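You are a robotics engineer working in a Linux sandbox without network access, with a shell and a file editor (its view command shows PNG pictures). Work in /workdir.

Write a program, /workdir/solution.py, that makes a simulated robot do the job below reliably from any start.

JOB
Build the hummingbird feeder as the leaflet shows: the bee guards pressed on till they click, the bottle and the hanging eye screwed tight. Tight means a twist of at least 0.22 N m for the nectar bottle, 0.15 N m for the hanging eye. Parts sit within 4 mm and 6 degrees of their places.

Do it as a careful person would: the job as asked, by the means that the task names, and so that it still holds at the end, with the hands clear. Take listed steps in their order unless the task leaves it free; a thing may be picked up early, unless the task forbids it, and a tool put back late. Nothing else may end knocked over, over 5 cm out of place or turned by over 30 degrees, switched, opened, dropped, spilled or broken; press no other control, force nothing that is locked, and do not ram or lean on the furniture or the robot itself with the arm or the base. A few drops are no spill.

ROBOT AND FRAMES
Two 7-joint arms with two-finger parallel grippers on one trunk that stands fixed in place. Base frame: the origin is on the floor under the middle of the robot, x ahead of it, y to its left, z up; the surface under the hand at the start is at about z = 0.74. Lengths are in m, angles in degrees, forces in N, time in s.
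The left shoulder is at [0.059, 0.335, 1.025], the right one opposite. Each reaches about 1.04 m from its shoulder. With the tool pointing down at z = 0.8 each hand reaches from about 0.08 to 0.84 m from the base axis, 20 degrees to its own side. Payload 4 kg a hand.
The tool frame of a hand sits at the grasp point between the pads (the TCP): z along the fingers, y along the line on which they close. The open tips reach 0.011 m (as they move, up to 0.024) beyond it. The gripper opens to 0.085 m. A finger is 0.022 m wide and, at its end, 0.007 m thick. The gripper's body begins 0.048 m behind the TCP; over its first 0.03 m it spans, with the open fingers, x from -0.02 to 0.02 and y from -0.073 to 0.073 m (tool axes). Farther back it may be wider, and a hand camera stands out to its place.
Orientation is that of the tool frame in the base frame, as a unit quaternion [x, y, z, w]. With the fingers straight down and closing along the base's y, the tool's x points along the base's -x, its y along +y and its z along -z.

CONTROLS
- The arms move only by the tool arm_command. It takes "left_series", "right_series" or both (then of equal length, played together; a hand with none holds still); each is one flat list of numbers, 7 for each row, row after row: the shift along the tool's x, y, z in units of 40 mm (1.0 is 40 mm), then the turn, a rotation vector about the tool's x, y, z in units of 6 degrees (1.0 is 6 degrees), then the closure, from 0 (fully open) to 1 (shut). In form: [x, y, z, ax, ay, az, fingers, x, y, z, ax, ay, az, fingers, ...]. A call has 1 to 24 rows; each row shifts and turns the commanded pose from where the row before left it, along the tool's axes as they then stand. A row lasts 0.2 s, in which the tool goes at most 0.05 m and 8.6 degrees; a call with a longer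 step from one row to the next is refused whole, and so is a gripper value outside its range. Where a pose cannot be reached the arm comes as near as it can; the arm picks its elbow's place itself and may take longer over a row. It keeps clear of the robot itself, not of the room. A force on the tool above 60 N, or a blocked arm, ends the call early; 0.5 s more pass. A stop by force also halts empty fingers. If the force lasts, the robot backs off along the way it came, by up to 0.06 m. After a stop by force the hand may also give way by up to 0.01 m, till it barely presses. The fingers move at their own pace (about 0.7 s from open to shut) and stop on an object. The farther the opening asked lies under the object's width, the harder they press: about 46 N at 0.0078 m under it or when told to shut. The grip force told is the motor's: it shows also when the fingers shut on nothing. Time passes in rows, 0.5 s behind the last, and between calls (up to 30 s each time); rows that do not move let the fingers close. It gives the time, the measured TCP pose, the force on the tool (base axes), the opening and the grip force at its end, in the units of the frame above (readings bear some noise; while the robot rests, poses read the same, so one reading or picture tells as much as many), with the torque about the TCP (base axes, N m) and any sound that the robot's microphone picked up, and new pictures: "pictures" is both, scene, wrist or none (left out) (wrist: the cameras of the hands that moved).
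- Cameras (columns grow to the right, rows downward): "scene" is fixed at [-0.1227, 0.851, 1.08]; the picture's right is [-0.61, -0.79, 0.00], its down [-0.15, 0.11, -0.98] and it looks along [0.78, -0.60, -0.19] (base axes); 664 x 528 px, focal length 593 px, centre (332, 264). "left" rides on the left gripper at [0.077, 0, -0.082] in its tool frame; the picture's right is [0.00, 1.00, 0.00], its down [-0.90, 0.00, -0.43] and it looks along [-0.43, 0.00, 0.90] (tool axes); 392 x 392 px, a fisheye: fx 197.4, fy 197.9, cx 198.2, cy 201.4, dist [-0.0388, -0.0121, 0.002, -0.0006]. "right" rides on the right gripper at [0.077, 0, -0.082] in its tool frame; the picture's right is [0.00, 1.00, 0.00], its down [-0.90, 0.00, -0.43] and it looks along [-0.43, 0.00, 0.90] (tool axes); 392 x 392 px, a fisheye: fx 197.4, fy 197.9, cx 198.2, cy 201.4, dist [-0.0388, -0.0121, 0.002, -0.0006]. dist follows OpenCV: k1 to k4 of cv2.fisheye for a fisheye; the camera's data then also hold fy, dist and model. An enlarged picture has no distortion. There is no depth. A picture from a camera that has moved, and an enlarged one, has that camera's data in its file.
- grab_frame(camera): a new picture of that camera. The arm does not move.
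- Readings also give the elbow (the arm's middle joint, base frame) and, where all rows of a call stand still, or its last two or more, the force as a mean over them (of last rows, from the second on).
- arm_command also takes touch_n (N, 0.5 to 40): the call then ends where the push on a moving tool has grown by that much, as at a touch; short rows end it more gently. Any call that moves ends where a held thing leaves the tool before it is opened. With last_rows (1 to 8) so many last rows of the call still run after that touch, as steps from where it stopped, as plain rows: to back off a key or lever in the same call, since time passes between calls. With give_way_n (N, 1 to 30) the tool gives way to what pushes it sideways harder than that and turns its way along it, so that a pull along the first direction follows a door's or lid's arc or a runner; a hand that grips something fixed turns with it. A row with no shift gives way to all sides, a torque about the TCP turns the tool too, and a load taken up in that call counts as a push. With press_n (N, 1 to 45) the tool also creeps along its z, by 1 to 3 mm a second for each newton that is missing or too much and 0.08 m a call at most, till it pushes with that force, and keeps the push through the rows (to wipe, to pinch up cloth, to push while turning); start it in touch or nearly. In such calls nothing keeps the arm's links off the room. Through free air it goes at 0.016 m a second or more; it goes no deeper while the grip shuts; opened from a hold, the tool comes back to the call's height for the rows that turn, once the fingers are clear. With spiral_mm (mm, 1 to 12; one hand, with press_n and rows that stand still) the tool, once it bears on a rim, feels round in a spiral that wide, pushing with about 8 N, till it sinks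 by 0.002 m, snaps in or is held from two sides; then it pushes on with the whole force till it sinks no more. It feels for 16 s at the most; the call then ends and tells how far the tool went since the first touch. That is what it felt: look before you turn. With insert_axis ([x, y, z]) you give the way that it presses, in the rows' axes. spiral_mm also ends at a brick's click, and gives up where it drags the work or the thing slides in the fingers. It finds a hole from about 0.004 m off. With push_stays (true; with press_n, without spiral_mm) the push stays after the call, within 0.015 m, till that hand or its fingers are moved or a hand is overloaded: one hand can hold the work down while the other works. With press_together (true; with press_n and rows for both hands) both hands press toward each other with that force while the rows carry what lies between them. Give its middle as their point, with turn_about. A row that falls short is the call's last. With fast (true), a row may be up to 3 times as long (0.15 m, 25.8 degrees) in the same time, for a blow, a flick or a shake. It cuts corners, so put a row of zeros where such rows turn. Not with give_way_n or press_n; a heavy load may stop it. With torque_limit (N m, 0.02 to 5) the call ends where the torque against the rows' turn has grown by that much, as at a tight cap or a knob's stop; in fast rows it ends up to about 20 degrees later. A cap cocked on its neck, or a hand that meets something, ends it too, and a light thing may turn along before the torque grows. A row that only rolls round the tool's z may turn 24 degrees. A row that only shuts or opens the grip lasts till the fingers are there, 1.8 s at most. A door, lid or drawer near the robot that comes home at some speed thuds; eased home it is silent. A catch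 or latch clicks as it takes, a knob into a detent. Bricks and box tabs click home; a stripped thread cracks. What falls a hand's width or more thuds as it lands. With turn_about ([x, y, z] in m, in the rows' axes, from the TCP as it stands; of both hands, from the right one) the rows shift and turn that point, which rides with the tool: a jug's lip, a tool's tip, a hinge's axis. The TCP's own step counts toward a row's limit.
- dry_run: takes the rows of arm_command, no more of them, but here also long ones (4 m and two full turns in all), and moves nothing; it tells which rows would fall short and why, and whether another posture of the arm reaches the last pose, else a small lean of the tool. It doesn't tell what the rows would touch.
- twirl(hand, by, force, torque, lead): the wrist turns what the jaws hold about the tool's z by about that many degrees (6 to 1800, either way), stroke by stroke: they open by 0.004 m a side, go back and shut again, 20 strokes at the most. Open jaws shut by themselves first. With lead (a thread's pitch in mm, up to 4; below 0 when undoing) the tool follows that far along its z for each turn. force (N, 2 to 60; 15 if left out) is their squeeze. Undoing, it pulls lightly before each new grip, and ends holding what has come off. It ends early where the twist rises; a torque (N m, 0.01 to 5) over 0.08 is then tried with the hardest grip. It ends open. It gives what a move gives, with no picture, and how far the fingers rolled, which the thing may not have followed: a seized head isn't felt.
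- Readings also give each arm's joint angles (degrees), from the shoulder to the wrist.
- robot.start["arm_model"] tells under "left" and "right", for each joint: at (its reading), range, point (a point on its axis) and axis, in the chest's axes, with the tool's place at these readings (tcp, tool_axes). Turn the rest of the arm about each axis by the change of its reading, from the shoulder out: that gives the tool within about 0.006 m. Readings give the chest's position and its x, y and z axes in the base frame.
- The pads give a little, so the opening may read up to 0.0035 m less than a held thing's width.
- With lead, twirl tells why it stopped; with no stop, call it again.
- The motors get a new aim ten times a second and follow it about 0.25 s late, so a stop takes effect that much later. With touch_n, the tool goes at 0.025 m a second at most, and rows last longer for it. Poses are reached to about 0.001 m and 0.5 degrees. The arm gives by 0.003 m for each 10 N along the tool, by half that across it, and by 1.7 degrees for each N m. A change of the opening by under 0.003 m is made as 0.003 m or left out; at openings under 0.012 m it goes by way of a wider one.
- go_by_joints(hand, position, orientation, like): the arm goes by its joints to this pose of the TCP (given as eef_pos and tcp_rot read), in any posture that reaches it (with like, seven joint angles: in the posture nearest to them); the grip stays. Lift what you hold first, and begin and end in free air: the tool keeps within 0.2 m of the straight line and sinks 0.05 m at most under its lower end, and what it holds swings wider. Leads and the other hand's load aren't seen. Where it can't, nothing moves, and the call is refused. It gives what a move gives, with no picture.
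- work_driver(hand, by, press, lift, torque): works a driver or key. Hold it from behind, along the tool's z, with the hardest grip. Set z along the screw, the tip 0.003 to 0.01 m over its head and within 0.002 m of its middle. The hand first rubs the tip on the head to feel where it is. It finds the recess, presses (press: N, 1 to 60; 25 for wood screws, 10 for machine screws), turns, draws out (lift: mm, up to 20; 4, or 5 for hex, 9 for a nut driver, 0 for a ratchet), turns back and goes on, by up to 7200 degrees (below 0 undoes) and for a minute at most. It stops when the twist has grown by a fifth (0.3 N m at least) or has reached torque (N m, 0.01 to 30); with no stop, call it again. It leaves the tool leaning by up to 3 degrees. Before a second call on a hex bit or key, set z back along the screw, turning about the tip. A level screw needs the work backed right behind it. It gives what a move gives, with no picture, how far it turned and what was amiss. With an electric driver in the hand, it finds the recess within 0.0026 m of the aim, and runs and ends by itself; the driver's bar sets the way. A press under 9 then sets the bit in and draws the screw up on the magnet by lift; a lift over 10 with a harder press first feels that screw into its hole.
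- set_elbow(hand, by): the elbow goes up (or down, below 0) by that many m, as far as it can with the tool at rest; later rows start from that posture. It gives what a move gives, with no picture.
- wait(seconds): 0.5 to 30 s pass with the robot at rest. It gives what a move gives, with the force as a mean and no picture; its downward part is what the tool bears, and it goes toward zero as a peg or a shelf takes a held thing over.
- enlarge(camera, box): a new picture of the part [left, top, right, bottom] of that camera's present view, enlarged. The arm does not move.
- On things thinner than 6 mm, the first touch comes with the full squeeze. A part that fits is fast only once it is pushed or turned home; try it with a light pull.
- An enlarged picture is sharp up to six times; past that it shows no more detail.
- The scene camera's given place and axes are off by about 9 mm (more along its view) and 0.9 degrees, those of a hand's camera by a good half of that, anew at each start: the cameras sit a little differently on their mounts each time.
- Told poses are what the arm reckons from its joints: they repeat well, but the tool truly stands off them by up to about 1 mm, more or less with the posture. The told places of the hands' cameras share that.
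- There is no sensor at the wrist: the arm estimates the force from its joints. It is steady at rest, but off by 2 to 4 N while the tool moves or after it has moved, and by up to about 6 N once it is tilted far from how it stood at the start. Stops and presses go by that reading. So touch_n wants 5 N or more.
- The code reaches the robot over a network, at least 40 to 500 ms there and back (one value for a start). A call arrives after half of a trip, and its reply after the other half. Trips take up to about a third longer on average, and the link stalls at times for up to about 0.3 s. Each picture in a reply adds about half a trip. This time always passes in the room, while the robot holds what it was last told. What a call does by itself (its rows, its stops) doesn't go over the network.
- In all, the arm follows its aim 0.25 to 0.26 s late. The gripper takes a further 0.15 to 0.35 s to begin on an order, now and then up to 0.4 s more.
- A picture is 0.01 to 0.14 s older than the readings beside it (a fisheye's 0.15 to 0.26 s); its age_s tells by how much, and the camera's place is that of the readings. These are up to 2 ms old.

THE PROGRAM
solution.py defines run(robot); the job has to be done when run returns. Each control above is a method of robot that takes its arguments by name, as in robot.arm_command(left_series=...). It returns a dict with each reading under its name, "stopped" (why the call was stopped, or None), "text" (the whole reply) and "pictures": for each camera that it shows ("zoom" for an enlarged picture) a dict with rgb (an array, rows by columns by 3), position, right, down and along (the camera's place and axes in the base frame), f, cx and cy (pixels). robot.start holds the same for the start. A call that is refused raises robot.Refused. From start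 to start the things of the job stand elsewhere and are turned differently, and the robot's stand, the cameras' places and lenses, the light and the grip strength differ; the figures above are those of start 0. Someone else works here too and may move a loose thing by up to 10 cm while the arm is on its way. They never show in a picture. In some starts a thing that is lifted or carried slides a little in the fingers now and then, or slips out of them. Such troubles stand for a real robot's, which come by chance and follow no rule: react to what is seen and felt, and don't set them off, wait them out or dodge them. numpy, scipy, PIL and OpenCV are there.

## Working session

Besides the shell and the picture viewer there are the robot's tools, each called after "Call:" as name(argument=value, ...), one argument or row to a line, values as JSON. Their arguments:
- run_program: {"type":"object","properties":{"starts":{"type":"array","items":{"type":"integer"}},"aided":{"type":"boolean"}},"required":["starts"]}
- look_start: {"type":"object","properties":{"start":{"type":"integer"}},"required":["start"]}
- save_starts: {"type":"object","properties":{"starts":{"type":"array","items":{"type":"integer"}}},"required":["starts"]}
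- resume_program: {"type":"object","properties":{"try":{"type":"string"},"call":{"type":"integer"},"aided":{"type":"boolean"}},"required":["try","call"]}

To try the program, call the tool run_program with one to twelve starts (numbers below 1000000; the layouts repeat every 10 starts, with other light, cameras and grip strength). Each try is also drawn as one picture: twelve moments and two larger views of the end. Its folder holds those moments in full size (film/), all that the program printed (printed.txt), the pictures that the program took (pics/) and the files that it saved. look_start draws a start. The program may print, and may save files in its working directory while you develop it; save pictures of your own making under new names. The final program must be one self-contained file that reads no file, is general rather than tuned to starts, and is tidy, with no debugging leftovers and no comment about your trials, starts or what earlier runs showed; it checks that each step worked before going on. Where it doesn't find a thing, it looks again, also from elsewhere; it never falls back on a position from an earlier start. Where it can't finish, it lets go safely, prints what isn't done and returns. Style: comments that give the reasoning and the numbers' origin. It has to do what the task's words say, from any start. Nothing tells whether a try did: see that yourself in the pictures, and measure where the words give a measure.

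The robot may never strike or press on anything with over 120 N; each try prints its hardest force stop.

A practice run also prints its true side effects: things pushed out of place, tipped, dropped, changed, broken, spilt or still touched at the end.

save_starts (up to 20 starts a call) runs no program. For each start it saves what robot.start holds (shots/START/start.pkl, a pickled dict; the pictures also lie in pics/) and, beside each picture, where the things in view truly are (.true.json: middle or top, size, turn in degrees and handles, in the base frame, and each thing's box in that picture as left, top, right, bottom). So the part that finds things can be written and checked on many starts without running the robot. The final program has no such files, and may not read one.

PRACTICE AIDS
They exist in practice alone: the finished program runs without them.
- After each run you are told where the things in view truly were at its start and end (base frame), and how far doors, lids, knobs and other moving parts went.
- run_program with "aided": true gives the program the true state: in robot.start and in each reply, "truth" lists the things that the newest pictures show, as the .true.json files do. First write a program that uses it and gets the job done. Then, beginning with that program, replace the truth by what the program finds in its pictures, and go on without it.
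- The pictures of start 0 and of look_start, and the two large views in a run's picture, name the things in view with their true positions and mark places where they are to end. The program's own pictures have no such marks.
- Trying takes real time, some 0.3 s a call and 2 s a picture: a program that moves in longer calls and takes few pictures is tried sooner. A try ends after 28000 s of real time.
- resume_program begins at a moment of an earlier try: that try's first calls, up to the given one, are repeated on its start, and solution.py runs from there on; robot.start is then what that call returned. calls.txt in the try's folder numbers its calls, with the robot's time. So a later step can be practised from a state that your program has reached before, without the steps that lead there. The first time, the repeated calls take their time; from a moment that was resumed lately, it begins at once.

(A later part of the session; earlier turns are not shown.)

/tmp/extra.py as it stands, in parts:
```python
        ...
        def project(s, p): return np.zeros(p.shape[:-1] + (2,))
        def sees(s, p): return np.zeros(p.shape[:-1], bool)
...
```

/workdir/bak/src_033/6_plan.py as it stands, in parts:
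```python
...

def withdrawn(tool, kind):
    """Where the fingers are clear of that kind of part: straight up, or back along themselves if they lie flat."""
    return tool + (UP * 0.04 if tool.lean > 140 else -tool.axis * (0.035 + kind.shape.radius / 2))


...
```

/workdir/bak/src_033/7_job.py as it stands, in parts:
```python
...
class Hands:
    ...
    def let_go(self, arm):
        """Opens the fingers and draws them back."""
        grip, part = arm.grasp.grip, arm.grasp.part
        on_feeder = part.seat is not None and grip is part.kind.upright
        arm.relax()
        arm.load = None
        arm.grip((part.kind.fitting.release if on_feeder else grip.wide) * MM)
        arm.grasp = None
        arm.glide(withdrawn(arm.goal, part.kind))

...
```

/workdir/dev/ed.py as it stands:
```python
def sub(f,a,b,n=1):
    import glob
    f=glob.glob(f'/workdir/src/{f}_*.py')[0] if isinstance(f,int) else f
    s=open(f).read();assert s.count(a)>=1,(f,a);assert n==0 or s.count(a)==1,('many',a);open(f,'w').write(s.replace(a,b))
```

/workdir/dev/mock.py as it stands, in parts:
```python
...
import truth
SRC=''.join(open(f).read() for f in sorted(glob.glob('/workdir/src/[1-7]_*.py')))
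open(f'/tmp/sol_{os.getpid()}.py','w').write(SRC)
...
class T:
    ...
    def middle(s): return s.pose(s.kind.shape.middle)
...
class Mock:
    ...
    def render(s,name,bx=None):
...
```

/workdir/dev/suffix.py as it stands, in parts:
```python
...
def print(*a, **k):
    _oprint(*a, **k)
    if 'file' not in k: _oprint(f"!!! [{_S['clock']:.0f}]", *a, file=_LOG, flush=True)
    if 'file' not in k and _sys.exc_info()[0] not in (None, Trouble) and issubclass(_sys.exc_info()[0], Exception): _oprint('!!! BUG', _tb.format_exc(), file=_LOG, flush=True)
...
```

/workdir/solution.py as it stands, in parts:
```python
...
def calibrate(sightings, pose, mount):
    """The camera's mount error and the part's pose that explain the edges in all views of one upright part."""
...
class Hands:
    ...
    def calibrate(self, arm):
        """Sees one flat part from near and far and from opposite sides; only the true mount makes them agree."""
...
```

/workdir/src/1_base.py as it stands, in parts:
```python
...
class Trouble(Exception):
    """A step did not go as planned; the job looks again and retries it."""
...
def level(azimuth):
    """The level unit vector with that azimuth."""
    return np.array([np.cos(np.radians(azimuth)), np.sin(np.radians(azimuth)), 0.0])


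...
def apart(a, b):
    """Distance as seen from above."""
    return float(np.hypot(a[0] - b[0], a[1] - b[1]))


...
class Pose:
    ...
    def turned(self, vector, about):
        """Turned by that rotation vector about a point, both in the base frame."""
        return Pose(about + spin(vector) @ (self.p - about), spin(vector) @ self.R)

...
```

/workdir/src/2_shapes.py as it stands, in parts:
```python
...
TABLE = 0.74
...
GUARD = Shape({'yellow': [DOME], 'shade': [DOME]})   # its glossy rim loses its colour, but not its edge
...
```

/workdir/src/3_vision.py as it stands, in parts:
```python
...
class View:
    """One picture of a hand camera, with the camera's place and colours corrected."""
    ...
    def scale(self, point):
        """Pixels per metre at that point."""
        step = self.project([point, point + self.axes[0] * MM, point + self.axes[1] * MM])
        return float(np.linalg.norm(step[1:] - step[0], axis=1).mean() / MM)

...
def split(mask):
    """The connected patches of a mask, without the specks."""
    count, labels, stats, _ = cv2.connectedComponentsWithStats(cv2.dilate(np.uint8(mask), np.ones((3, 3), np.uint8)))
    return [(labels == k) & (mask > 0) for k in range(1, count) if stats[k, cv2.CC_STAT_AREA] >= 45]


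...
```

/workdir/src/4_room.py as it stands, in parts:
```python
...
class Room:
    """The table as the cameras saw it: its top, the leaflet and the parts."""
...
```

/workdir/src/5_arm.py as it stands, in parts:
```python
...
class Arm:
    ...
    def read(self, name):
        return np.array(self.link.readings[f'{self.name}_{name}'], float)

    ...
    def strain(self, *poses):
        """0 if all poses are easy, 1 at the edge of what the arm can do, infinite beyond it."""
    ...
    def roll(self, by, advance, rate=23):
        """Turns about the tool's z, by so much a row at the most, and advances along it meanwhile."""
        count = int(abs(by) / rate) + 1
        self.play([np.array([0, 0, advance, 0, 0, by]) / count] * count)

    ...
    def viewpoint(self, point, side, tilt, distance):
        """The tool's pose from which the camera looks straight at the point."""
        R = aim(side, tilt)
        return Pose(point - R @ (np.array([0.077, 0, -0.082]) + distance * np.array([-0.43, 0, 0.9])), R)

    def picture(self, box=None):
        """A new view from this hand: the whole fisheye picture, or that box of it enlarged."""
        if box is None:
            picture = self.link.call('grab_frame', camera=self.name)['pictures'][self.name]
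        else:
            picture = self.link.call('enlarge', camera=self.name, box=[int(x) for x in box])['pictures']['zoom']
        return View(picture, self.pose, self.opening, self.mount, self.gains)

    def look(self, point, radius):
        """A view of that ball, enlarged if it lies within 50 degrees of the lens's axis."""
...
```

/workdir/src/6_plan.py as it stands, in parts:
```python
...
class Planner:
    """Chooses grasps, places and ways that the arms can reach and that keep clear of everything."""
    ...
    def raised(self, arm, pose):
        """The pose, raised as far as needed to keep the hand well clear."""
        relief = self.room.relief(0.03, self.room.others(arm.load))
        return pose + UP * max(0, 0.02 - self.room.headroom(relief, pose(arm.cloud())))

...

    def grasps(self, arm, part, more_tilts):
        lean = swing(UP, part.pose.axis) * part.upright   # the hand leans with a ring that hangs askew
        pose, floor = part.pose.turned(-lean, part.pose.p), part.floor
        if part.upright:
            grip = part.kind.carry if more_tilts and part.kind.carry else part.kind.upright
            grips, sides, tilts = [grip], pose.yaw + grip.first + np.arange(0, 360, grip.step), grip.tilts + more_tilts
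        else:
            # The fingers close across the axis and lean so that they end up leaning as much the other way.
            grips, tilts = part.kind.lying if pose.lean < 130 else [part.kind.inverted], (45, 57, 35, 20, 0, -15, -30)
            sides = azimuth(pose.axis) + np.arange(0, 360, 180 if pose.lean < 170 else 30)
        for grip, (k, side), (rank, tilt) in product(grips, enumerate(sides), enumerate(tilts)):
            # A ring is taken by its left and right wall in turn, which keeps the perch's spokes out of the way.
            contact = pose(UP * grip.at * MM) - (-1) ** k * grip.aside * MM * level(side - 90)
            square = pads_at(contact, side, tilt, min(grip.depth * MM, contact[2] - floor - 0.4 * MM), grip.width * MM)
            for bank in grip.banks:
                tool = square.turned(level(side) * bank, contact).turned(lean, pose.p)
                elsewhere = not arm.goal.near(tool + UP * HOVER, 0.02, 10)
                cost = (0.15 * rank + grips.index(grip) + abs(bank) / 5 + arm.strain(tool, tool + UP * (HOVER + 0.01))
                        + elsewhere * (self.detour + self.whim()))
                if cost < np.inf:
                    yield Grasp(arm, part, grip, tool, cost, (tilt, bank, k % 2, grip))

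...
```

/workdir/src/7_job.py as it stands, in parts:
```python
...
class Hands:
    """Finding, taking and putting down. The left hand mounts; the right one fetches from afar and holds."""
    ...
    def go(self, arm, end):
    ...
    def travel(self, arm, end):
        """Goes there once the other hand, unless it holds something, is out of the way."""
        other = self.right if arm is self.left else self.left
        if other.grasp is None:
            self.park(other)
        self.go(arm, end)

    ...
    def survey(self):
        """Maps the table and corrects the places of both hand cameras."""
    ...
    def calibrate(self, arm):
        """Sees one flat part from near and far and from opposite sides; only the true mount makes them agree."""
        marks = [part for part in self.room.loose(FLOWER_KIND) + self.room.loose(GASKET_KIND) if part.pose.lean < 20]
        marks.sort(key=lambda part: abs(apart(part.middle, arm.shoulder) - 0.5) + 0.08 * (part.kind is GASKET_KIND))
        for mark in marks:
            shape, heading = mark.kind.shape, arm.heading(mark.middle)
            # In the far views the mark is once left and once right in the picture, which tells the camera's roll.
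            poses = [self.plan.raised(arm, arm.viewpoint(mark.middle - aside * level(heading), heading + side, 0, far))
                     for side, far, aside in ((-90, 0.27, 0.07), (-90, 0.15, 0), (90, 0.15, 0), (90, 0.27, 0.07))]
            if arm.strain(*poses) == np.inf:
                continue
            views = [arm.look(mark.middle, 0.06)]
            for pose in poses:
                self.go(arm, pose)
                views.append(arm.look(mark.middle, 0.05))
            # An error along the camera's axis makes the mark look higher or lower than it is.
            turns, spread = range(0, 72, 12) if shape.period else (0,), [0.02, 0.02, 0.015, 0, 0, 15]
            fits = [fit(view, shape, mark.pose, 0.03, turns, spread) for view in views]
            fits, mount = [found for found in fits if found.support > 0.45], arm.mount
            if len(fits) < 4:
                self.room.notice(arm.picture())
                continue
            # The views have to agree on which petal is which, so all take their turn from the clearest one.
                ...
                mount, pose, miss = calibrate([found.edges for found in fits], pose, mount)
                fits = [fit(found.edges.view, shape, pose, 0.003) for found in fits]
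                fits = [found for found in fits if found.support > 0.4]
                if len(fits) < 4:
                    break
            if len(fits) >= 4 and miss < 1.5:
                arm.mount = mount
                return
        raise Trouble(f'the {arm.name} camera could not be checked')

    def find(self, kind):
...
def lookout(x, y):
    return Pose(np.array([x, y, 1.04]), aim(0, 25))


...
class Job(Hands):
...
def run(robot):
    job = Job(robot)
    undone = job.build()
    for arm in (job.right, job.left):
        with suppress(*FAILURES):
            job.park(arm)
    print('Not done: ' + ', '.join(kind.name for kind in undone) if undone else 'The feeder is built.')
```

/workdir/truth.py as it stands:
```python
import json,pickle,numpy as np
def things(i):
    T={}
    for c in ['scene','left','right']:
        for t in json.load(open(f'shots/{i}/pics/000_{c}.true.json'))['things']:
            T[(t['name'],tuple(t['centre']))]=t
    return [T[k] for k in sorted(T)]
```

```bash
cd /workdir/dev; cat > /tmp/e.py <<'E'
from ed import sub
sub(7, """            shape, heading = mark.kind.shape, arm.heading(mark.middle)
            # In the far views the mark is once left and once right in the picture, which tells the camera's roll.
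            poses = [self.plan.raised(arm, arm.viewpoint(mark.middle - aside * level(heading), heading + side, 0, far))
                     for side, far, aside in ((-90, 0.27, 0.07), (-90, 0.15, 0), (90, 0.15, 0), (90, 0.27, 0.07))]
            if arm.strain(*poses) == np.inf:
                continue
            views = [arm.look(mark.middle, 0.06)]
            for pose in poses:
                self.go(arm, pose)
""", """            shape, poses = mark.kind.shape, self.plan.tour(arm, mark.middle)
            if poses is None:
                continue
            views = [arm.look(mark.middle, 0.06)]
            for pose in poses:
                self.travel(arm, pose)
""")
sub(7, """        raise Trouble(f'the {arm.name} camera could not be checked')
""", """        if self.plan.doubt < 4:   # in the end it makes do with the mount as told
            raise Trouble(f'the {arm.name} camera could not be checked')
""")
sub(6, """    def grasps(self, arm, part, more_tilts):
""", """    def tour(self, arm, point):
        \"\"\"Poses that see the point from far and near on two sides, leaning outward if it is far off; or None.\"\"\"
        heading = arm.heading(point)
        # In the far views it is once left and once right in the picture, which tells the camera's roll.
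        upright = [arm.viewpoint(point - aside * level(heading), heading + side, 0, far)
                   for side, far, aside in ((-90, 0.27, 0.07), (-90, 0.15, 0), (90, 0.15, 0), (90, 0.27, 0.07))]
        tours = ([self.raised(arm, pose.turned(level(heading - 90) * lean, point)) for pose in upright]
                 for lean in range(0, 41, 10))
        return next((poses for poses in tours if arm.strain(*poses) < np.inf), None)

    def grasps(self, arm, part, more_tilts):
""")
E
PYTHONPATH=. python3 /tmp/e.py; cd ..; sed -n 110,358p src/4_room.py | sed -n 1,250p
```

```text
        grow = 1 + int(margin * view.scale(self.middle)) if margin else 0
        return view.paint(self.kind.shape.pieces, self.pose, grow) > 0

    def whole(self, view):
        return view.sees(view.project(self.points)).all()


def hollow(view, pose):
    """Whether a guard at that pose shows the hole in its foot, which is half as bright as its closed top."""
    middle, rim = (np.median(pick(view.smooth[..., 1], view.project(pose(lathe([(r, 14.5)]))))) for r in (2, 5.5))
    return middle < 0.7 * rim


def identify(view, kind, pixel, floor, reach, best=Fit(None)):
    """Fits that kind of part round that pixel, in whichever of its resting poses suits best."""
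    shape = kind.shape
    for lean in kind.leans:
        if best.support > 0.75:
            break
        guess = shape.resting(view.meet(pixel, shape.resting(UP, floor, lean)(shape.middle)[2]), floor, lean)
        found = fit(view, kind.face(guess), guess, reach, range(0, 360, 15) if lean % 180 else shape.turns)
        if shape is GUARD and lean == 0 and hollow(view, found.pose):
            continue
        # An unlikelier pose has to be clearly better, the more so the fewer pixels there are to tell by.
        if found.support > best.support + 0.04 + 3 / (shape.radius * view.scale(guess.p)):
            best = found
    return shape is RING and hanging(view, view.meet(pixel, TABLE), best) or best


def hanging(view, place, flat):
    """The fit of a ring that hangs askew, if that is clearly better than the given fit of a level one."""
    if flat.support < 0.75:   # with more of its outline in place than this, it lies level
        found = fit_askew(view, place)
        if found.support > max(flat.support + 0.1, 0.45) and found.pose.lean > 4:
            return found
    return None


class Room:
    """The table as the cameras saw it: its top, the leaflet and the parts."""
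    CELL, CORNER, CELLS = 0.0025, np.array([0.25, -0.7]), np.array([380, 660])

    def __init__(self):
        self.forget()

    def forget(self):
        self.parts = []
        self.wood = np.zeros(self.CELLS // 4, bool)
        self.paper = np.zeros(self.CELLS // 4, bool)
        self.top = np.zeros(self.CELLS, np.uint8)
        self.fixed = np.full(self.CELLS, TABLE, np.float32)

    def loose(self, kind=None):
        return [part for part in self.parts if part.seat is None and kind in (None, part.kind)]

    def mounted(self, *kinds):
        return [part for part in self.parts if part.seat is not None and part.kind in kinds]

    def wants(self, kind):
        return sum(part.done for part in self.mounted(kind)) < kind.count

    def misses(self, kind):
        return sum(part.kind is kind for part in self.parts) < kind.count

    def off_feeder(self, points):
        """How far the nearest of the points lies outside the feeder as it now is."""
        if not self.mounted(BASE_KIND):
            return np.inf
        rim = RING_RADIUS if self.mounted(RING_KIND) else BASE_RADIUS
        return np.linalg.norm((points - self.one(BASE_KIND).pose.p) * FLAT, axis=-1).min() - rim

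    def one(self, kind):
        """The best-seen part of that kind, if there is any."""
        found = [part for part in self.parts if part.kind is kind]
        return max(found, key=lambda part: (part.seat is not None, part.sharpness), default=None)

    def cells(self, points):
        index = np.clip(((points[..., :2] - self.CORNER) / self.CELL).astype(int), 0, self.CELLS - 1)
        return index[..., 0], index[..., 1]

    def grid(self, every):
        """The middles of squares that many cells wide, on the table."""
        xs, ys = (self.CORNER[k] + self.CELL * every * (np.arange(self.CELLS[k] // every) + 0.5) for k in (0, 1))
        return np.stack(np.meshgrid(xs, ys, [TABLE], indexing='ij'), axis=-1)[:, :, 0]

    def chart(self, view):
        """Adds a view from high up to the map of the table top and the leaflet."""
        pixels = view.project(self.grid(4))
        seen = view.sees(pixels)
        self.wood |= seen & (pick(view.tint('wood'), pixels) > 0.5)
        self.paper |= seen & (pick(view.tint('white'), pixels) > 0.85) & (pick(view.smooth[..., 1], pixels) > 100)
        solid = cv2.morphologyEx(self.wood.astype(np.uint8), cv2.MORPH_OPEN, np.ones((5, 5), np.uint8))
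        top = np.zeros_like(solid)
        if solid.any():
            cv2.fillConvexPoly(top, cv2.convexHull(cv2.findNonZero(solid)), 1)
        # The leaflet is the one white thing wider than 19 cm that has table in front of it, as the floor has not.
        # It is 0.26 m high and leans back at 60 to 65 degrees.
        paper = cv2.morphologyEx(np.uint8(self.paper & ~self.wood), cv2.MORPH_CLOSE, np.ones((3, 3), np.uint8))
        paper &= top & (np.cumsum(top, axis=0) > 15)
        paper = np.maximum.accumulate(cv2.morphologyEx(paper, cv2.MORPH_OPEN, np.ones((3, 19), np.uint8)), axis=0)
        height = np.minimum(2.2 * 4 * self.CELL * np.cumsum(paper, axis=0), 0.28)
        self.fixed = (TABLE + np.kron(height, np.ones((4, 4)))).astype(np.float32)
        self.top = np.kron(top, np.ones((4, 4), np.uint8))

    def relief(self, margin, parts):
        """Height of the leaflet and of these parts over each cell, spread sideways by the margin."""
        heights = self.fixed.copy()
        solids = [part.pose(solid) for part in parts for solid in part.kind.shape.pieces]
        for solid in sorted(solids, key=lambda corners: corners[:, 2].max()):
            hull = cv2.convexHull(((solid[:, 1::-1] - self.CORNER[::-1]) / self.CELL * 8 - 4).astype(np.int32))
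            cv2.fillConvexPoly(heights, hull, float(solid[:, 2].max()) + 2 * MM, shift=3)
        width = 2 * int(round(margin / self.CELL)) + 1
        return cv2.dilate(heights, cv2.getStructuringElement(cv2.MORPH_ELLIPSE, (width, width)))

    def headroom(self, relief, points):
        """How far the points stay above the relief."""
        return float((points[:, 2] - relief[self.cells(points)]).min())

    def others(self, *parts):
        return [part for part in self.parts if part not in parts]

    def move_base(self, pose):
        self.one(BASE_KIND).pose = pose
        for part in self.parts:
            if part.seat is not None:
                part.pose = pose @ part.seat

    def shift_in_ring(self, pose):
        """Notes the base's own pose within its ring, which has 2 mm of play each way and is free to turn."""
        ring = self.one(RING_KIND)
        ring.seat = pose.inverse() @ ring.pose
        self.move_base(pose)

    def marks(self, bare):
        """What shows the base's own place and turn: that shape, or the guards once they hide most of its posts."""
        return GUARDS if len(self.mounted(GUARD_KIND)) > 2 else bare

    def notice(self, view):
        """Brings the list of loose parts up to date from that view."""
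        wood = view.tint('wood') > 0.5
        bare = wood & (view.tint('black') < 0)
        for part in self.loose():
            if view.scale(part.middle) > 600 and part.whole(view) and bare[part.mask(view, 0.006)].mean() > 0.96:
                self.parts.remove(part)   # it is no longer where it was
        for colour in dict.fromkeys(kind.colour for kind in KINDS):
            for patch in view.patches(colour):
                if self.explains(view, patch, colour):
                    continue
                self.add(view, self.recognise(view, patch, colour, wood))
                # Parts that touch show as one patch, so what the known ones leave of it is tried by itself.
                rest = patch.copy()
                for part in self.around(view, patch, colour):
                    rest &= ~part.mask(view, 0.001)
                for piece in split(rest) if rest.sum() < 0.9 * patch.sum() else ():
                    self.add(view, self.recognise(view, piece, colour, wood))

    def around(self, view, patch, colour):
        """The known parts near the patch that can show its colour. Gloss looks clear; the bottle has all colours."""
        pixel = centre_of(patch)
        return [part for part in self.parts
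                if (colour in part.kind.shape.solids or colour == 'clear' or part.kind is BOTTLE_KIND)
                and apart(view.project(part.middle), pixel) < 2 * part.kind.shape.radius * view.scale(part.middle)]

    def explains(self, view, patch, colour):
        """Whether a known part covers the patch, and another look at it would tell nothing new."""
        for part in self.around(view, patch, colour):
            sharper = part.kind.colour == colour and view.scale(part.middle) > 1.4 * part.sharpness and part.whole(view)
            # Seen aslant, a standing bottle could be mistaken for a lying one.
            settled = part.seat is not None or (part.kind is BOTTLE_KIND and part.upright)
            if (settled or not sharper) and part.mask(view, 0.003)[patch].mean() > 0.85:
                return True
        return False

    def recognise(self, view, patch, colour, wood):
        """The part that shows as that patch, if any."""
        hull = cv2.convexHull(cv2.findNonZero(patch.astype(np.uint8)))
        filled = cv2.fillConvexPoly(np.zeros(patch.shape, np.uint8), hull, 1)
        pixel = centre_of(filled)
        place = view.meet(pixel, TABLE + 0.01)
        scale = view.scale(place)
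        # Wood round the patch tells a part from its picture on the leaflet and from things on the floor.
        border = (cv2.dilate(filled, np.ones((11, 11), np.uint8)) > filled) & (view.hidden == 0)
        if not border.any() or wood[border].mean() < 0.25 or self.fixed[self.cells(place)] > 0.8:
            return None
        best, best_score = None, 0.33
        for kind in KINDS:
            # Under 14 pixels across, a guard cannot be told from the eye's nut.
            if kind.colour != colour or 2 * kind.shape.radius * scale < 14 or scale < 280:
                continue
            nominal = view.paint(kind.shape.pieces, kind.shape.resting(place, TABLE, kind.leans[0])).sum()
            if not 0.4 < filled.sum() / max(nominal, 1) < 2.6:
                continue
            found = identify(view, kind, pixel, TABLE, 0.3 * kind.shape.radius + 0.002)
            if found.pose and view.sees(view.project(found.pose(kind.shape.corners))).mean() > 0.7:
                covered = view.paint(kind.shape.pieces, found.pose, 1)[patch].mean()
                shown = (view.tint(colour) > 0.35) & (view.hidden == 0)
                coloured = shown[view.paint(kind.shape.solids[colour], found.pose) > 0].mean()
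                if kind.face(found.pose) is CAP:   # from above, only the stud tells it from a glossy moat
                    stud = view.paint(BOTTLE.solids['yellow'], found.pose, 2) > 0
                    coloured *= (view.tint('yellow')[stud] > 0.5).any()
                score = found.support * covered ** 2 * min(1, coloured / kind.fill) ** 2
                if score > best_score:
                    best, best_score = Part(kind, found.pose, scale), score
        return best

    def add(self, view, new):
        """Enters a sighting, as the part that was known at that place if there is one."""
        if new is None or len(self.mounted(new.kind)) == new.kind.count:
            return
        if new.kind not in (RING_KIND, BOTTLE_KIND) and self.off_feeder(new.points) < 0.003:
            return   # it may lie at any angle there, so it is looked for as a stray
        for part in self.parts:
            if part.kind is new.kind and apart(part.middle, new.middle) < max(0.012, 0.6 * new.kind.shape.radius):
                better = new.sharpness > 0.7 * part.sharpness or apart(part.middle, new.middle) > 0.008
                if better and part.seat is None:
                    part.pose, part.sharpness = new.pose, new.sharpness
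                return
        # A piece of a part can pass for a smaller one, as the eye's nut does for a guard.
        for part in self.loose():
            small, large = sorted((part, new), key=lambda one: one.kind.shape.radius)
            if part.kind.colour == new.kind.colour and pick(large.mask(view), view.project(small.middle)):
                if small is new:
                    return
                self.parts.remove(part)
        self.parts.append(new)

    def stray(self, view, kind):
        """The pixel at which that kind's colour shows over the table, where no known part explains it."""
        shape, middle = kind.shape, view.meet(view.size / 2, TABLE + 0.01)
        scale = view.scale(middle)
        mask = np.any([np.zeros(view.hidden.shape, bool), *view.patches(kind.colour)], axis=0)
        for part in self.parts:
            if kind.colour in part.kind.shape.solids:
                mask &= ~part.mask(view, 0.0005)
        # Slivers under 2 mm are rims of known parts, and the ring's 7 mm bars may cut a patch in two.
        for operation, size in ((cv2.MORPH_OPEN, 0.002), (cv2.MORPH_CLOSE, 0.008)):
            mask = cv2.morphologyEx(np.uint8(mask), operation, np.ones((int(size * scale) | 1,) * 2, np.uint8))
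        least = 0.2 * view.paint(shape.pieces, shape.resting(middle, TABLE, kind.leans[0])).sum()
        for patch in sorted(split(mask), key=np.sum, reverse=True):
            pixel, radius = cv2.minEnclosingCircle(cv2.findNonZero(np.uint8(patch)))
            # The floor beyond the table's edge can look white or black, but it runs out of the picture.
            if not least < patch.sum() == patch[2:-2, 2:-2].sum() or radius > 2.5 * shape.radius * scale:
                continue
            cell = self.cells(view.meet(np.array(pixel), TABLE + 0.01))
            if self.top[cell] and self.fixed[cell] < TABLE + MM:
                return np.array(pixel)
        return None
```

```bash
cd /workdir; export OMP_NUM_THREADS=1 OPENBLAS_NUM_THREADS=1; cat > dev/cover.py <<'E'
"""Where on the table a guard is found by the survey's and the search's lookouts (geometry only)."""
import sys
sys.argv=sys.argv[:1]
exec(open('/workdir/dev/mock.py').read().split("if __name__")[0])
m=Mock(0)
def cover(name,x,y):
    h=m.h[name];h.pose=lookout(x,y)
    ok=np.zeros(G.shape[:2],bool)
    for bx in Hands.TILES+[None]:
        v=View(m.render(name,bx),h.pose,h.w,np.zeros(6))
        see=np.mean([v.sees(v.project(G+0.008*level(a))) for a in range(0,360,45)],axis=0)>0.9
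        sc=np.array([[v.scale(p) for p in row] for row in G])
        ok|=see&(2*GUARD.radius*sc>=14)
    return ok
xs,ys=np.arange(0.44,1.0,0.02),np.arange(0.7,-0.56,-0.01)
G=np.stack(np.meshgrid(xs,ys,[TABLE+0.007],indexing='ij'),-1)[:,:,0]
def show(c):
    for x,row in list(zip(xs,c))[::-1]: print(f'{x:.2f}',''.join(str(min(9,int(k))) if k else '.' for k in row))
    print('    ',''.join('|' if abs(y*10-round(y*10))<0.01 else ' ' for y in ys))
show(sum(cover(*a).astype(int) for a in (('left',0.5,0.42),('right',0.5,-0.2),('left',0.5,0.14))))
show(sum(cover('left' if y>0 else 'right',x,y).astype(int) for x,y in product((0.52, 0.63), (0.14, 0.45, -0.15, -0.4))))
E
python3 dev/cover.py
```

```text
1.00 ..............................................................................................................................
0.98 ..............................................................................................................................
0.96 .111111111111111111111111111122222222222222222222222222211111112222222222222222222221111111111111111111111111111111111........
0.94 .111111111111111111111111111122222222222222222222222222211111112222222222222222222221111111111111111111111111111111111........
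0.92 .111111111111111111111111111122222222222222222222222222211111112222222222222222222221111111111111111111111111111111111........
0.90 .111111111111111111111111111122222222222222222222222222211111112222222222222222222221111111111111111111111111111111111........
0.88 .111111111111111111111111111122222222222222222222222222211111112222222222222222222221111111111111111111111111111111111........
0.86 .111111111111111111111111111122222222222222222222222222211111112222222222222222222221111111111111111111111111111111111........
0.84 .111111111111111111111111111122222222222222222222222222211111112222222222222222222221111111111111111111111111111111111........
0.82 .111111111111111111111111111122222222222222222222222222211111112222222222222222222221111111111111111111111111111111111........
0.80 .111111111111111111111111111122222222222222222222222222211111112222222222222222222221111111111111111111111111111111111........
0.78 .111111111111111111111111111122222222222222222222222222211111112222222222222222222221111111111111111111111111111111111........
0.76 .111111111111111111111111111122222222222222222222222222211111112222222222222222222221111111111111111111111111111111111........
0.74 .111111111111111111111111111122222222222222222222222222211111112222222222222222222221111111111111111111111111111111111........
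0.72 .111111111111111111111111111122222222222222222222222222211111112222222222222222222221111111111111111111111111111111111........
0.70 .111111111111111111111111111122222222222222222222222222211111112222222222222222222221111111111111111111111111111111111........
0.68 .111111111111111111111111111122222222222222222222222222211111112222222222222222222221111111111111111111111111111111111........
0.66 .111111111111111111111111111122222222222222222222222222211111112222222222222222222221111111111111111111111111111111111........
0.64 .111111111111111111111111111122222222222222222222222222211111112222222222222222222221111111111111111111111111111111111........
0.62 .111111111111111111111111111122222222222222222222222222211111112222222222222222222221111111111111111111111111111111111........
0.60 .111111111111111111111111111122222222222222222222222222211111112222222222222222222221111111111111111111111111111111111........
0.58 .111111111111111111111111111122222222222222222222222222211111112222222222222222222221111111111111111111111111111111111........
0.56 .111111111111111111111111111122222222222222222222222222211111112222222222222222222221111111111111111111111111111111111........
0.54 .111111111111111111111111111122222222222222222222222222211111112222222222222222222221111111111111111111111111111111111........
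0.52 .111111111111111111111111111122222222222222222222222222211111112222222222222222222221111111111111111111111111111111111........
0.50 .111111111111111111111111111122222222222222222222222222211111112222222222222222222221111111111111111111111111111111111........
0.48 .111111111111111111111111111122222222222222222222222222211111112222222222222222222221111111111111111111111111111111111........
0.46 .11111111.....111111111111111222222221111121111122222222111111122222222.....22222222111111111111111111111.....11111111........
0.44 .1111.........111111111111111222211111111121111111112222111111122221111.....11112222111111111111111111111.........1111........
     |         |         |         |         |         |         |         |         |         |         |         |         |     
1.00 111111111111111111111111111112222222222222222222222221111122222222222222222222222223222222222222222222222222222221111111111111
0.98 222222222222222222222222222224444444444444444444444442222244444444444444444444444446444444444444444444444444444442222222222222
0.96 222222222222222222222222222224444444444444444444444442222244444444444444444444444446444444444444444444444444444442222222222222
0.94 222222222222222222222222222224444444444444444444444442222244444444444444444444444446444444444444444444444444444442222222222222
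0.92 222222222222222222222222222224444444444444444444444442222244444444444444444444444446444444444444444444444444444442222222222222
0.90 222222222222222222222222222224444444444444444444444442222244444444444444444444444446444444444444444444444444444442222222222222
0.88 222222222222222222222222222224444444444444444444444442222244444444444444444444444446444444444444444444444444444442222222222222
0.86 222222222222222222222222222224444444444444444444444442222244444444444444444444444446444444444444444444444444444442222222222222
0.84 222222222222222222222222222224444444444444444444444442222244444444444444444444444446444444444444444444444444444442222222222222
0.82 222222222222222222222222222224444444444444444444444442222244444444444444444444444446444444444444444444444444444442222222222222
0.80 222222222222222222222222222224444444444444444444444442222244444444444444444444444446444444444444444444444444444442222222222222
0.78 222222222222222222222222222224444444444444444444444442222244444444444444444444444446444444444444444444444444444442222222222222
0.76 222222222222222222222222222224444444444444444444444442222244444444444444444444444446444444444444444444444444444442222222222222
0.74 222222222222222222222222222224444444444444444444444442222244444444444444444444444446444444444444444444444444444442222222222222
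0.72 222222222222222222222222222224444444444444444444444442222244444444444444444444444446444444444444444444444444444442222222222222
0.70 222222222222222222222222222224444444444444444444444442222244444444444444444444444446444444444444444444444444444442222222222222
0.68 222222222222222222222222222224444444444444444444444442222244444444444444444444444446444444444444444444444444444442222222222222
0.66 222222222222222222222222222224444444444444444444444442222244444444444444444444444446444444444444444444444444444442222222222222
0.64 222222222222222222222222222224444444444444444444444442222244444444444444444444444446444444444444444444444444444442222222222222
0.62 222222222222222222222222222224444444444444444444444442222244444444444444444444444446444444444444444444444444444442222222222222
0.60 222222222222222222222222222224444444444443334444444442222244444444444444333444444446444444444444444443334444444442222222222222
0.58 222222111112222222222222222224444444433322333444444442222244444444333333333344444446444444433333444433333444444442222222222221
0.56 111111111111111111111111222223333333333222222222223331122233333333333322222222222334333333333333333222222222234442222222222211
0.54 111111111111111111111111111112222222222222222222222221111122222222222222222222222223222222222222222222222222222221111111111111
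0.52 111111111111111111111111111112222222222222222222222221111122222222222222222222222223222222222222222222222222222221111111111111
0.50 111111111111111111111111111112222222222222222222222221111122222222222222222222222223222222222222222222222222222221111111111111
0.48 111111.....11111111111111111122222222111..11122222222111112222222211111111112222222322222221111122221111122222222111111111111.
0.46 11.........11111111111111111122221111111..11111112222111112222111111111111111111222322211111111122221111111112222111111111111.
0.44 ..............................................................................................................................
     |         |         |         |         |         |         |         |         |         |         |         |         |     
```

```bash
cd /workdir; export OMP_NUM_THREADS=1 OPENBLAS_NUM_THREADS=1; cat > /tmp/dbg.py <<'E'
import sys
sys.argv=sys.argv[:1]
exec(open('/workdir/dev/mock.py').read().split("if __name__")[0])
m=Mock(1039)
P=np.array([0.506,-0.118,0.747])
on=Room.notice;ims=[]
def notice(self,view):
    before=[p.kind.name for p in self.parts if apart(p.middle,P)<0.02]
    on(self,view)
    after=[(p.kind.name,round(p.pose.lean)) for p in self.parts if apart(p.middle,P)<0.02]
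    if view.sees(view.project(P)) and view.scale(P)>654:
        print(f'[{m.clock:.0f}]',before,after,view.project(P).round(),round(view.scale(P)),view.tool.p.round(2));ims.append(view.picture['rgb'])
Room.notice=notice
m.say=lambda *a:0
run(m)
Image.fromarray(np.hstack(ims[:4])).save('/tmp/m1.png')
E
python3 /tmp/dbg.py | head -30
```

```text
LAYOUT bas(0.77,0.20) rin(0.73,0.55) gas(0.58,0.34) bot(0.67,-0.12) moa(0.54,0.04) eye(0.60,-0.08) flo(0.52,-0.31) flo(0.61,-0.26) flo(0.75,0.07) flo(0.93,-0.25) flo(0.57,0.24) gua(0.78,-0.23) gua(0.48,-0.22) gua(0.51,-0.12) gua(0.69,-0.33) gua(0.54,-0.02)
[13] [] [('bee guard', 0)] [260. 282.] 1294 [ 0.5  -0.2   1.04]
[45] ['bee guard'] [('bee guard', 0)] [357. 281.] 1283 [0.5  0.14 1.04]
[64] [] [('bee guard', 0)] [348. 290.] 1263 [0.5  0.14 1.04]
[64] ['bee guard'] [('bee guard', 0)] [260. 290.] 1299 [ 0.5  -0.2   1.04]
[346] ['bee guard'] [('bee guard', 0)] [195. 240.] 978 [ 0.5  -0.11  0.83]
[404] [] [] [227. 142.] 900 [ 0.54 -0.01  0.83]
[690] [] [] [312. 160.] 734 [0.54 0.05 0.83]
[751] [] [] [203.  71.] 951 [ 0.6  -0.02  0.84]
The feeder is built.
```

View /tmp/m1.png

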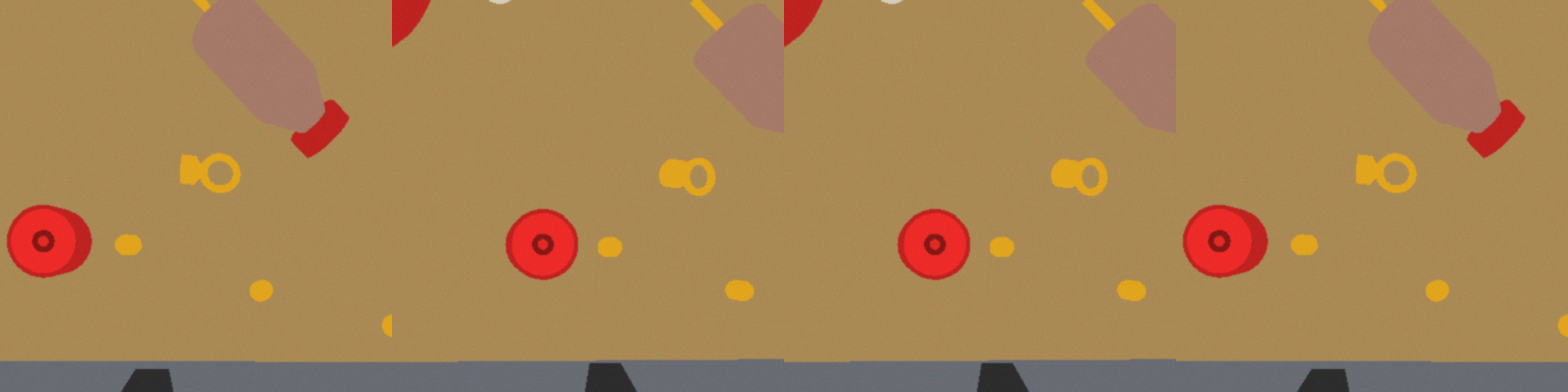

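```bash
cd /workdir; export OMP_NUM_THREADS=1 OPENBLAS_NUM_THREADS=1; sed -i "s#glob.glob('/workdir/src/\[1-7\]_\*.py')#glob.glob(os.environ.get('SRCDIR','/workdir/src')+'/[1-7]_*.py')#" dev/mock.py; rm -rf /tmp/old; cp -r bak/src_033 /tmp/old; sed -i 's/def withdrawn(tool, kind):/def withdrawn(tool, kind, rise=0.04):/; s/return tool + (UP \* 0.04 if tool.lean > 140/return tool + (UP * rise if tool.lean > 140/' /tmp/old/6_plan.py; sed -i 's/arm.glide(withdrawn(arm.goal, part.kind))/arm.glide(withdrawn(arm.goal, part.kind, HOVER if part.seat is None else 0.04))/' /tmp/old/7_job.py; SRCDIR=/tmp/old python3 /tmp/dbg.py | cut -c1-150 | head -30; grep "takes bee\|puts bee" /tmp/mock_1039.txt
```

```text
LAYOUT bas(0.77,0.20) rin(0.73,0.55) gas(0.58,0.34) bot(0.67,-0.12) moa(0.54,0.04) eye(0.60,-0.08) flo(0.52,-0.31) flo(0.61,-0.26) flo(0.75,0.07) flo(
[13] [] [('bee guard', 0)] [260. 282.] 1294 [ 0.5  -0.2   1.04]
[42] ['bee guard'] [('bee guard', 0)] [358. 281.] 1283 [0.5  0.14 1.04]
[60] [] [('bee guard', 0)] [348. 290.] 1263 [0.5  0.14 1.04]
[60] ['bee guard'] [('bee guard', 0)] [260. 290.] 1299 [ 0.5  -0.2   1.04]
[343] ['hanging eye'] [('hanging eye', 0)] [227. 142.] 900 [ 0.54 -0.01  0.83]
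[519] ['hanging eye'] [('hanging eye', 0)] [349. 315.] 1262 [0.52 0.14 1.04]
[532] ['hanging eye'] [('hanging eye', 0)] [325. 316.] 1299 [ 0.52 -0.15  1.04]
bee guard: no bee guard is to be seen
[591] ['hanging eye'] [('hanging eye', 0)] [373. 316.] 1262 [0.52 0.16 1.04]
[604] ['hanging eye'] [('hanging eye', 0)] [347. 317.] 1299 [ 0.52 -0.13  1.04]
[604] ['hanging eye'] [('hanging eye', 0)] [  7. 316.] 1287 [ 0.52 -0.13  1.04]
[609] ['hanging eye'] [('hanging eye', 0)] [ 14. 315.] 1299 [ 0.52 -0.39  1.04]
bee guard: no bee guard is to be seen
[653] [] [('bee guard', 0)] [308. 255.] 1291 [ 0.57 -0.06  0.94]
[663] ['bee guard'] [('bee guard', 0)] [194. 240.] 976 [ 0.5  -0.11  0.83]
[834] [] [] [312. 161.] 735 [0.54 0.05 0.83]
[895] [] [] [203.  71.] 952 [ 0.6  -0.02  0.84]
The feeder is built.
   [348] MOCK left takes bee guard w=15.0 shift=0.0 [ 0.541 -0.015  0.747] tilt 28 j7 106
   [378] MOCK left takes bee guard w=14.7 shift=0.2 [ 0.479 -0.22   0.747] tilt 28 j7 88
   [412] MOCK right takes bee guard w=14.7 shift=0.1 [ 0.781 -0.227  0.747] tilt 28 j7 -23
   [419] MOCK right puts bee guard [ 0.595 -0.265  0.748] fall 0.0 lean 0
   [437] MOCK left takes bee guard w=14.7 shift=0.1 [ 0.595 -0.265  0.747] tilt 36 j7 38
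   [470] MOCK right takes bee guard w=14.7 shift=0.1 [ 0.692 -0.328  0.747] tilt 28 j7 -2
   [477] MOCK right puts bee guard [ 0.595 -0.265  0.748] fall -0.0 lean 0
   [494] MOCK left takes bee guard w=15.0 shift=0.0 [ 0.595 -0.265  0.747] tilt 36 j7 38
   [667] MOCK left takes bee guard w=15.0 shift=0.0 [ 0.506 -0.118  0.747] tilt 28 j7 -1
   [803] MOCK right takes bee guard w=14.7 shift=0.0 [0.651 0.184 0.792] tilt 70 j7 4
```

```bash
cd /workdir; export OMP_NUM_THREADS=1 OPENBLAS_NUM_THREADS=1; cat > dev/calmock.py <<'E'
import sys,io,contextlib
ns=list(map(int,sys.argv[1:]));sys.argv=sys.argv[:1]
exec(open('/workdir/dev/mock.py').read().split("if __name__")[0])
ot=Planner.tour;leans=[]
def tour(self,arm,point):
    r=ot(self,arm,point);leans.append((arm.name[0],None if r is None else round(180-r[0].lean)));return r
Planner.tour=tour
for n in ns:
    with contextlib.redirect_stdout(io.StringIO()): m=Mock(n)
    leans.clear();j=Job(m)
    try: j.survey();ok=''
    except Trouble as e: ok=str(e)
    e={a.name[0]:((a.mount-m.h[a.name].err)*[1e3,1e3,1e3,1,1,1]).round(1).tolist() for a in (j.right,j.left)}
    miss=[max(0,0)+min([apart(p.middle,t.middle) for p in j.room.parts if p.kind is t.kind] or [0.099]) for t in m.things]
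    big=max(miss)>0.003 or any(l for _,l in leans) or len(leans)>2 or ok
    if big: print(n,leans,e['r'],f'worst {max(miss)*1e3:.1f}',len(j.room.parts),ok,flush=True)
print('done',len(ns))
E
(python3 dev/calmock.py 1029 1035 1070 $(seq 1100 1170) > /tmp/a.txt 2>&1 & python3 dev/calmock.py $(seq 1171 1245) > /tmp/b.txt 2>&1; wait); cat /tmp/a.txt /tmp/b.txt | cut -c1-200
```

```text
1029 [('r', 10), ('l', 0)] [-0.1, 0.0, 0.1, 0.0, 0.0, -0.0] worst 0.2 16 
1035 [('r', 10), ('l', 0)] [-0.7, -0.4, 0.6, -0.1, 0.1, 0.0] worst 0.6 16 
1070 [('r', 0), ('r', 0), ('r', 20), ('l', 0)] [-0.0, -0.0, 0.1, 0.0, -0.0, -0.0] worst 0.2 16 
1115 [('r', 0), ('r', 0), ('l', 0)] [-0.0, 0.0, 0.1, 0.0, -0.0, 0.0] worst 0.4 17 
1123 [('r', 10), ('l', 0)] [-0.0, 0.0, 0.0, 0.0, -0.0, 0.0] worst 0.3 16 
1140 [('r', 10), ('l', 0)] [-0.0, -0.0, -0.0, -0.0, 0.0, -0.0] worst 0.2 16 
1143 [('r', 10), ('l', 0)] [-0.1, -0.0, 0.1, -0.0, 0.0, 0.0] worst 0.2 16 
1152 [('r', 10), ('l', 0)] [-0.0, 0.0, 0.0, 0.0, 0.0, 0.0] worst 0.2 16 
1155 [('r', 0), ('l', 0), ('l', 0)] [-0.1, -0.0, 0.1, -0.0, -0.0, -0.0] worst 0.1 17 
1168 [('r', 0), ('r', 20), ('l', 0)] [-0.3, -1.2, 0.7, -0.2, -0.0, -0.1] worst 0.9 16 
done 74
1180 [('r', 10), ('l', 0)] [-0.0, 0.0, 0.0, 0.0, 0.0, 0.0] worst 0.1 16 
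1200 [('r', 10), ('l', 0)] [-0.3, -0.4, 0.3, -0.1, 0.0, -0.0] worst 0.3 16 
1209 [('r', 0), ('l', 0)] [-0.0, -0.0, 0.1, -0.0, -0.0, -0.0] worst 3.4 16 
1218 [('r', 0), ('l', 0), ('l', 0)] [-0.1, -0.0, 0.1, -0.0, -0.0, -0.0] worst 0.3 16 
1230 [('r', 0), ('r', 0), ('l', 0)] [-0.0, 0.0, 0.1, -0.0, -0.0, 0.0] worst 0.2 17 
done 75
```

```bash
cd /workdir; export OMP_NUM_THREADS=1 OPENBLAS_NUM_THREADS=1; cat > /tmp/dbg.py <<'E'
import sys,io,contextlib
sys.argv=sys.argv[:1]
exec(open('/workdir/dev/mock.py').read().split("if __name__")[0])
ot=Planner.tour
def tour(self,arm,point):
    t=min(m.things,key=lambda t:apart(t.middle,point))
    print('  tour',arm.name,point.round(3),'nearest',t.kind.name,round(apart(t.middle,point),3),[p.kind.name for p in self.room.parts if apart(p.middle,point)<1e-6]);return ot(self,arm,point)
Planner.tour=tour
for n in (1070,1115,1155,1168,1218,1230):
    with contextlib.redirect_stdout(io.StringIO()): m=Mock(n)
    print(n);j=Job(m);j.survey()
    for p in j.room.parts:
        t=min(m.things,key=lambda t:apart(t.middle,p.middle))
        if t.kind is not p.kind or apart(t.middle,p.middle)>0.004: print('  false',p.kind.name,p.middle.round(3),t.kind.name,round(apart(t.middle,p.middle),3))
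E
python3 /tmp/dbg.py
```

```text
1070
  tour right [ 0.506 -0.412  0.747] nearest flower 0.006 ['flower']
  tour right [0.49  0.167 0.747] nearest flower 0.004 ['flower']
  tour right [ 0.899 -0.358  0.747] nearest flower 0.015 ['flower']
  tour left [0.49  0.167 0.747] nearest flower 0.004 ['flower']
1115
  tour right [ 0.466 -0.382  0.747] nearest bee guard 0.058 ['flower']
  tour right [ 0.588 -0.02   0.747] nearest flower 0.012 ['flower']
  tour left [ 0.578 -0.018  0.747] nearest flower 0.001 ['flower']
  false flower [ 0.461 -0.379  0.747] bee guard 0.058
1155
  tour right [ 0.5   -0.388  0.747] nearest flower 0.006 ['flower']
  tour left [0.527 0.045 0.747] nearest flower 0.003 ['flower']
  tour left [0.545 0.28  0.743] nearest gasket 0.006 ['gasket']
  false ant moat [ 0.528 -0.266  0.766] nectar bottle 0.066
1168
  tour right [ 0.629 -0.058  0.747] nearest flower 0.011 ['flower']
  tour right [0.773 0.051 0.747] nearest flower 0.012 []
  tour left [0.556 0.31  0.743] nearest gasket 0.009 ['gasket']
1218
  tour right [ 0.536 -0.387  0.747] nearest flower 0.005 ['flower']
  tour left [ 0.469 -0.045  0.747] nearest flower 0.19 ['flower']
  tour left [0.584 0.185 0.743] nearest gasket 0.016 []
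1230
  tour right [ 0.469 -0.047  0.747] nearest flower 0.064 ['flower']
  tour right [ 0.502 -0.424  0.747] nearest flower 0.007 ['flower']
  tour left [0.519 0.059 0.747] nearest flower 0.001 ['flower']
  false flower [ 0.461 -0.045  0.747] flower 0.072
```

```bash
cd /workdir; cp -r src bak/src_034; cat > /tmp/probe.py <<'E'

def run(robot):
    job = Job(robot)
    job.survey()
    show = lambda tag, arm: print(tag, arm.name, (arm.mount * [1e3, 1e3, 1e3, 1, 1, 1]).round(2).tolist())
    show('plain', job.right)
    arm = job.right
    for want in (10, 20, 40):
        def tour(arm, point, want=want):
            heading = arm.heading(point)
            if apart(point, arm.shoulder) < 0.62 + want * 0.004: return None
            upright = [arm.viewpoint(point - aside * level(heading), heading + side, 0, far)
                       for side, far, aside in ((-90, 0.27, 0.07), (-90, 0.15, 0), (90, 0.15, 0), (90, 0.27, 0.07))]
            poses = [job.plan.raised(arm, pose.turned(level(heading - 90) * want, point)) for pose in upright]
            ok = arm.strain(*poses) < np.inf
            if ok: print('  mark', point.round(3), round(apart(point, arm.shoulder), 2))
            return poses if ok else None
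        job.plan.tour = tour
        try:
            job.travel(arm, lookout(0.5, -0.2))
            arm.mount = np.zeros(6)
            job.calibrate(arm)
            show(f'lean {want}', arm)
        except Trouble as trouble:
            print(want, trouble)
E
cat src/[1-7]_*.py /tmp/probe.py > solution.py
```

```text
(no output)
```

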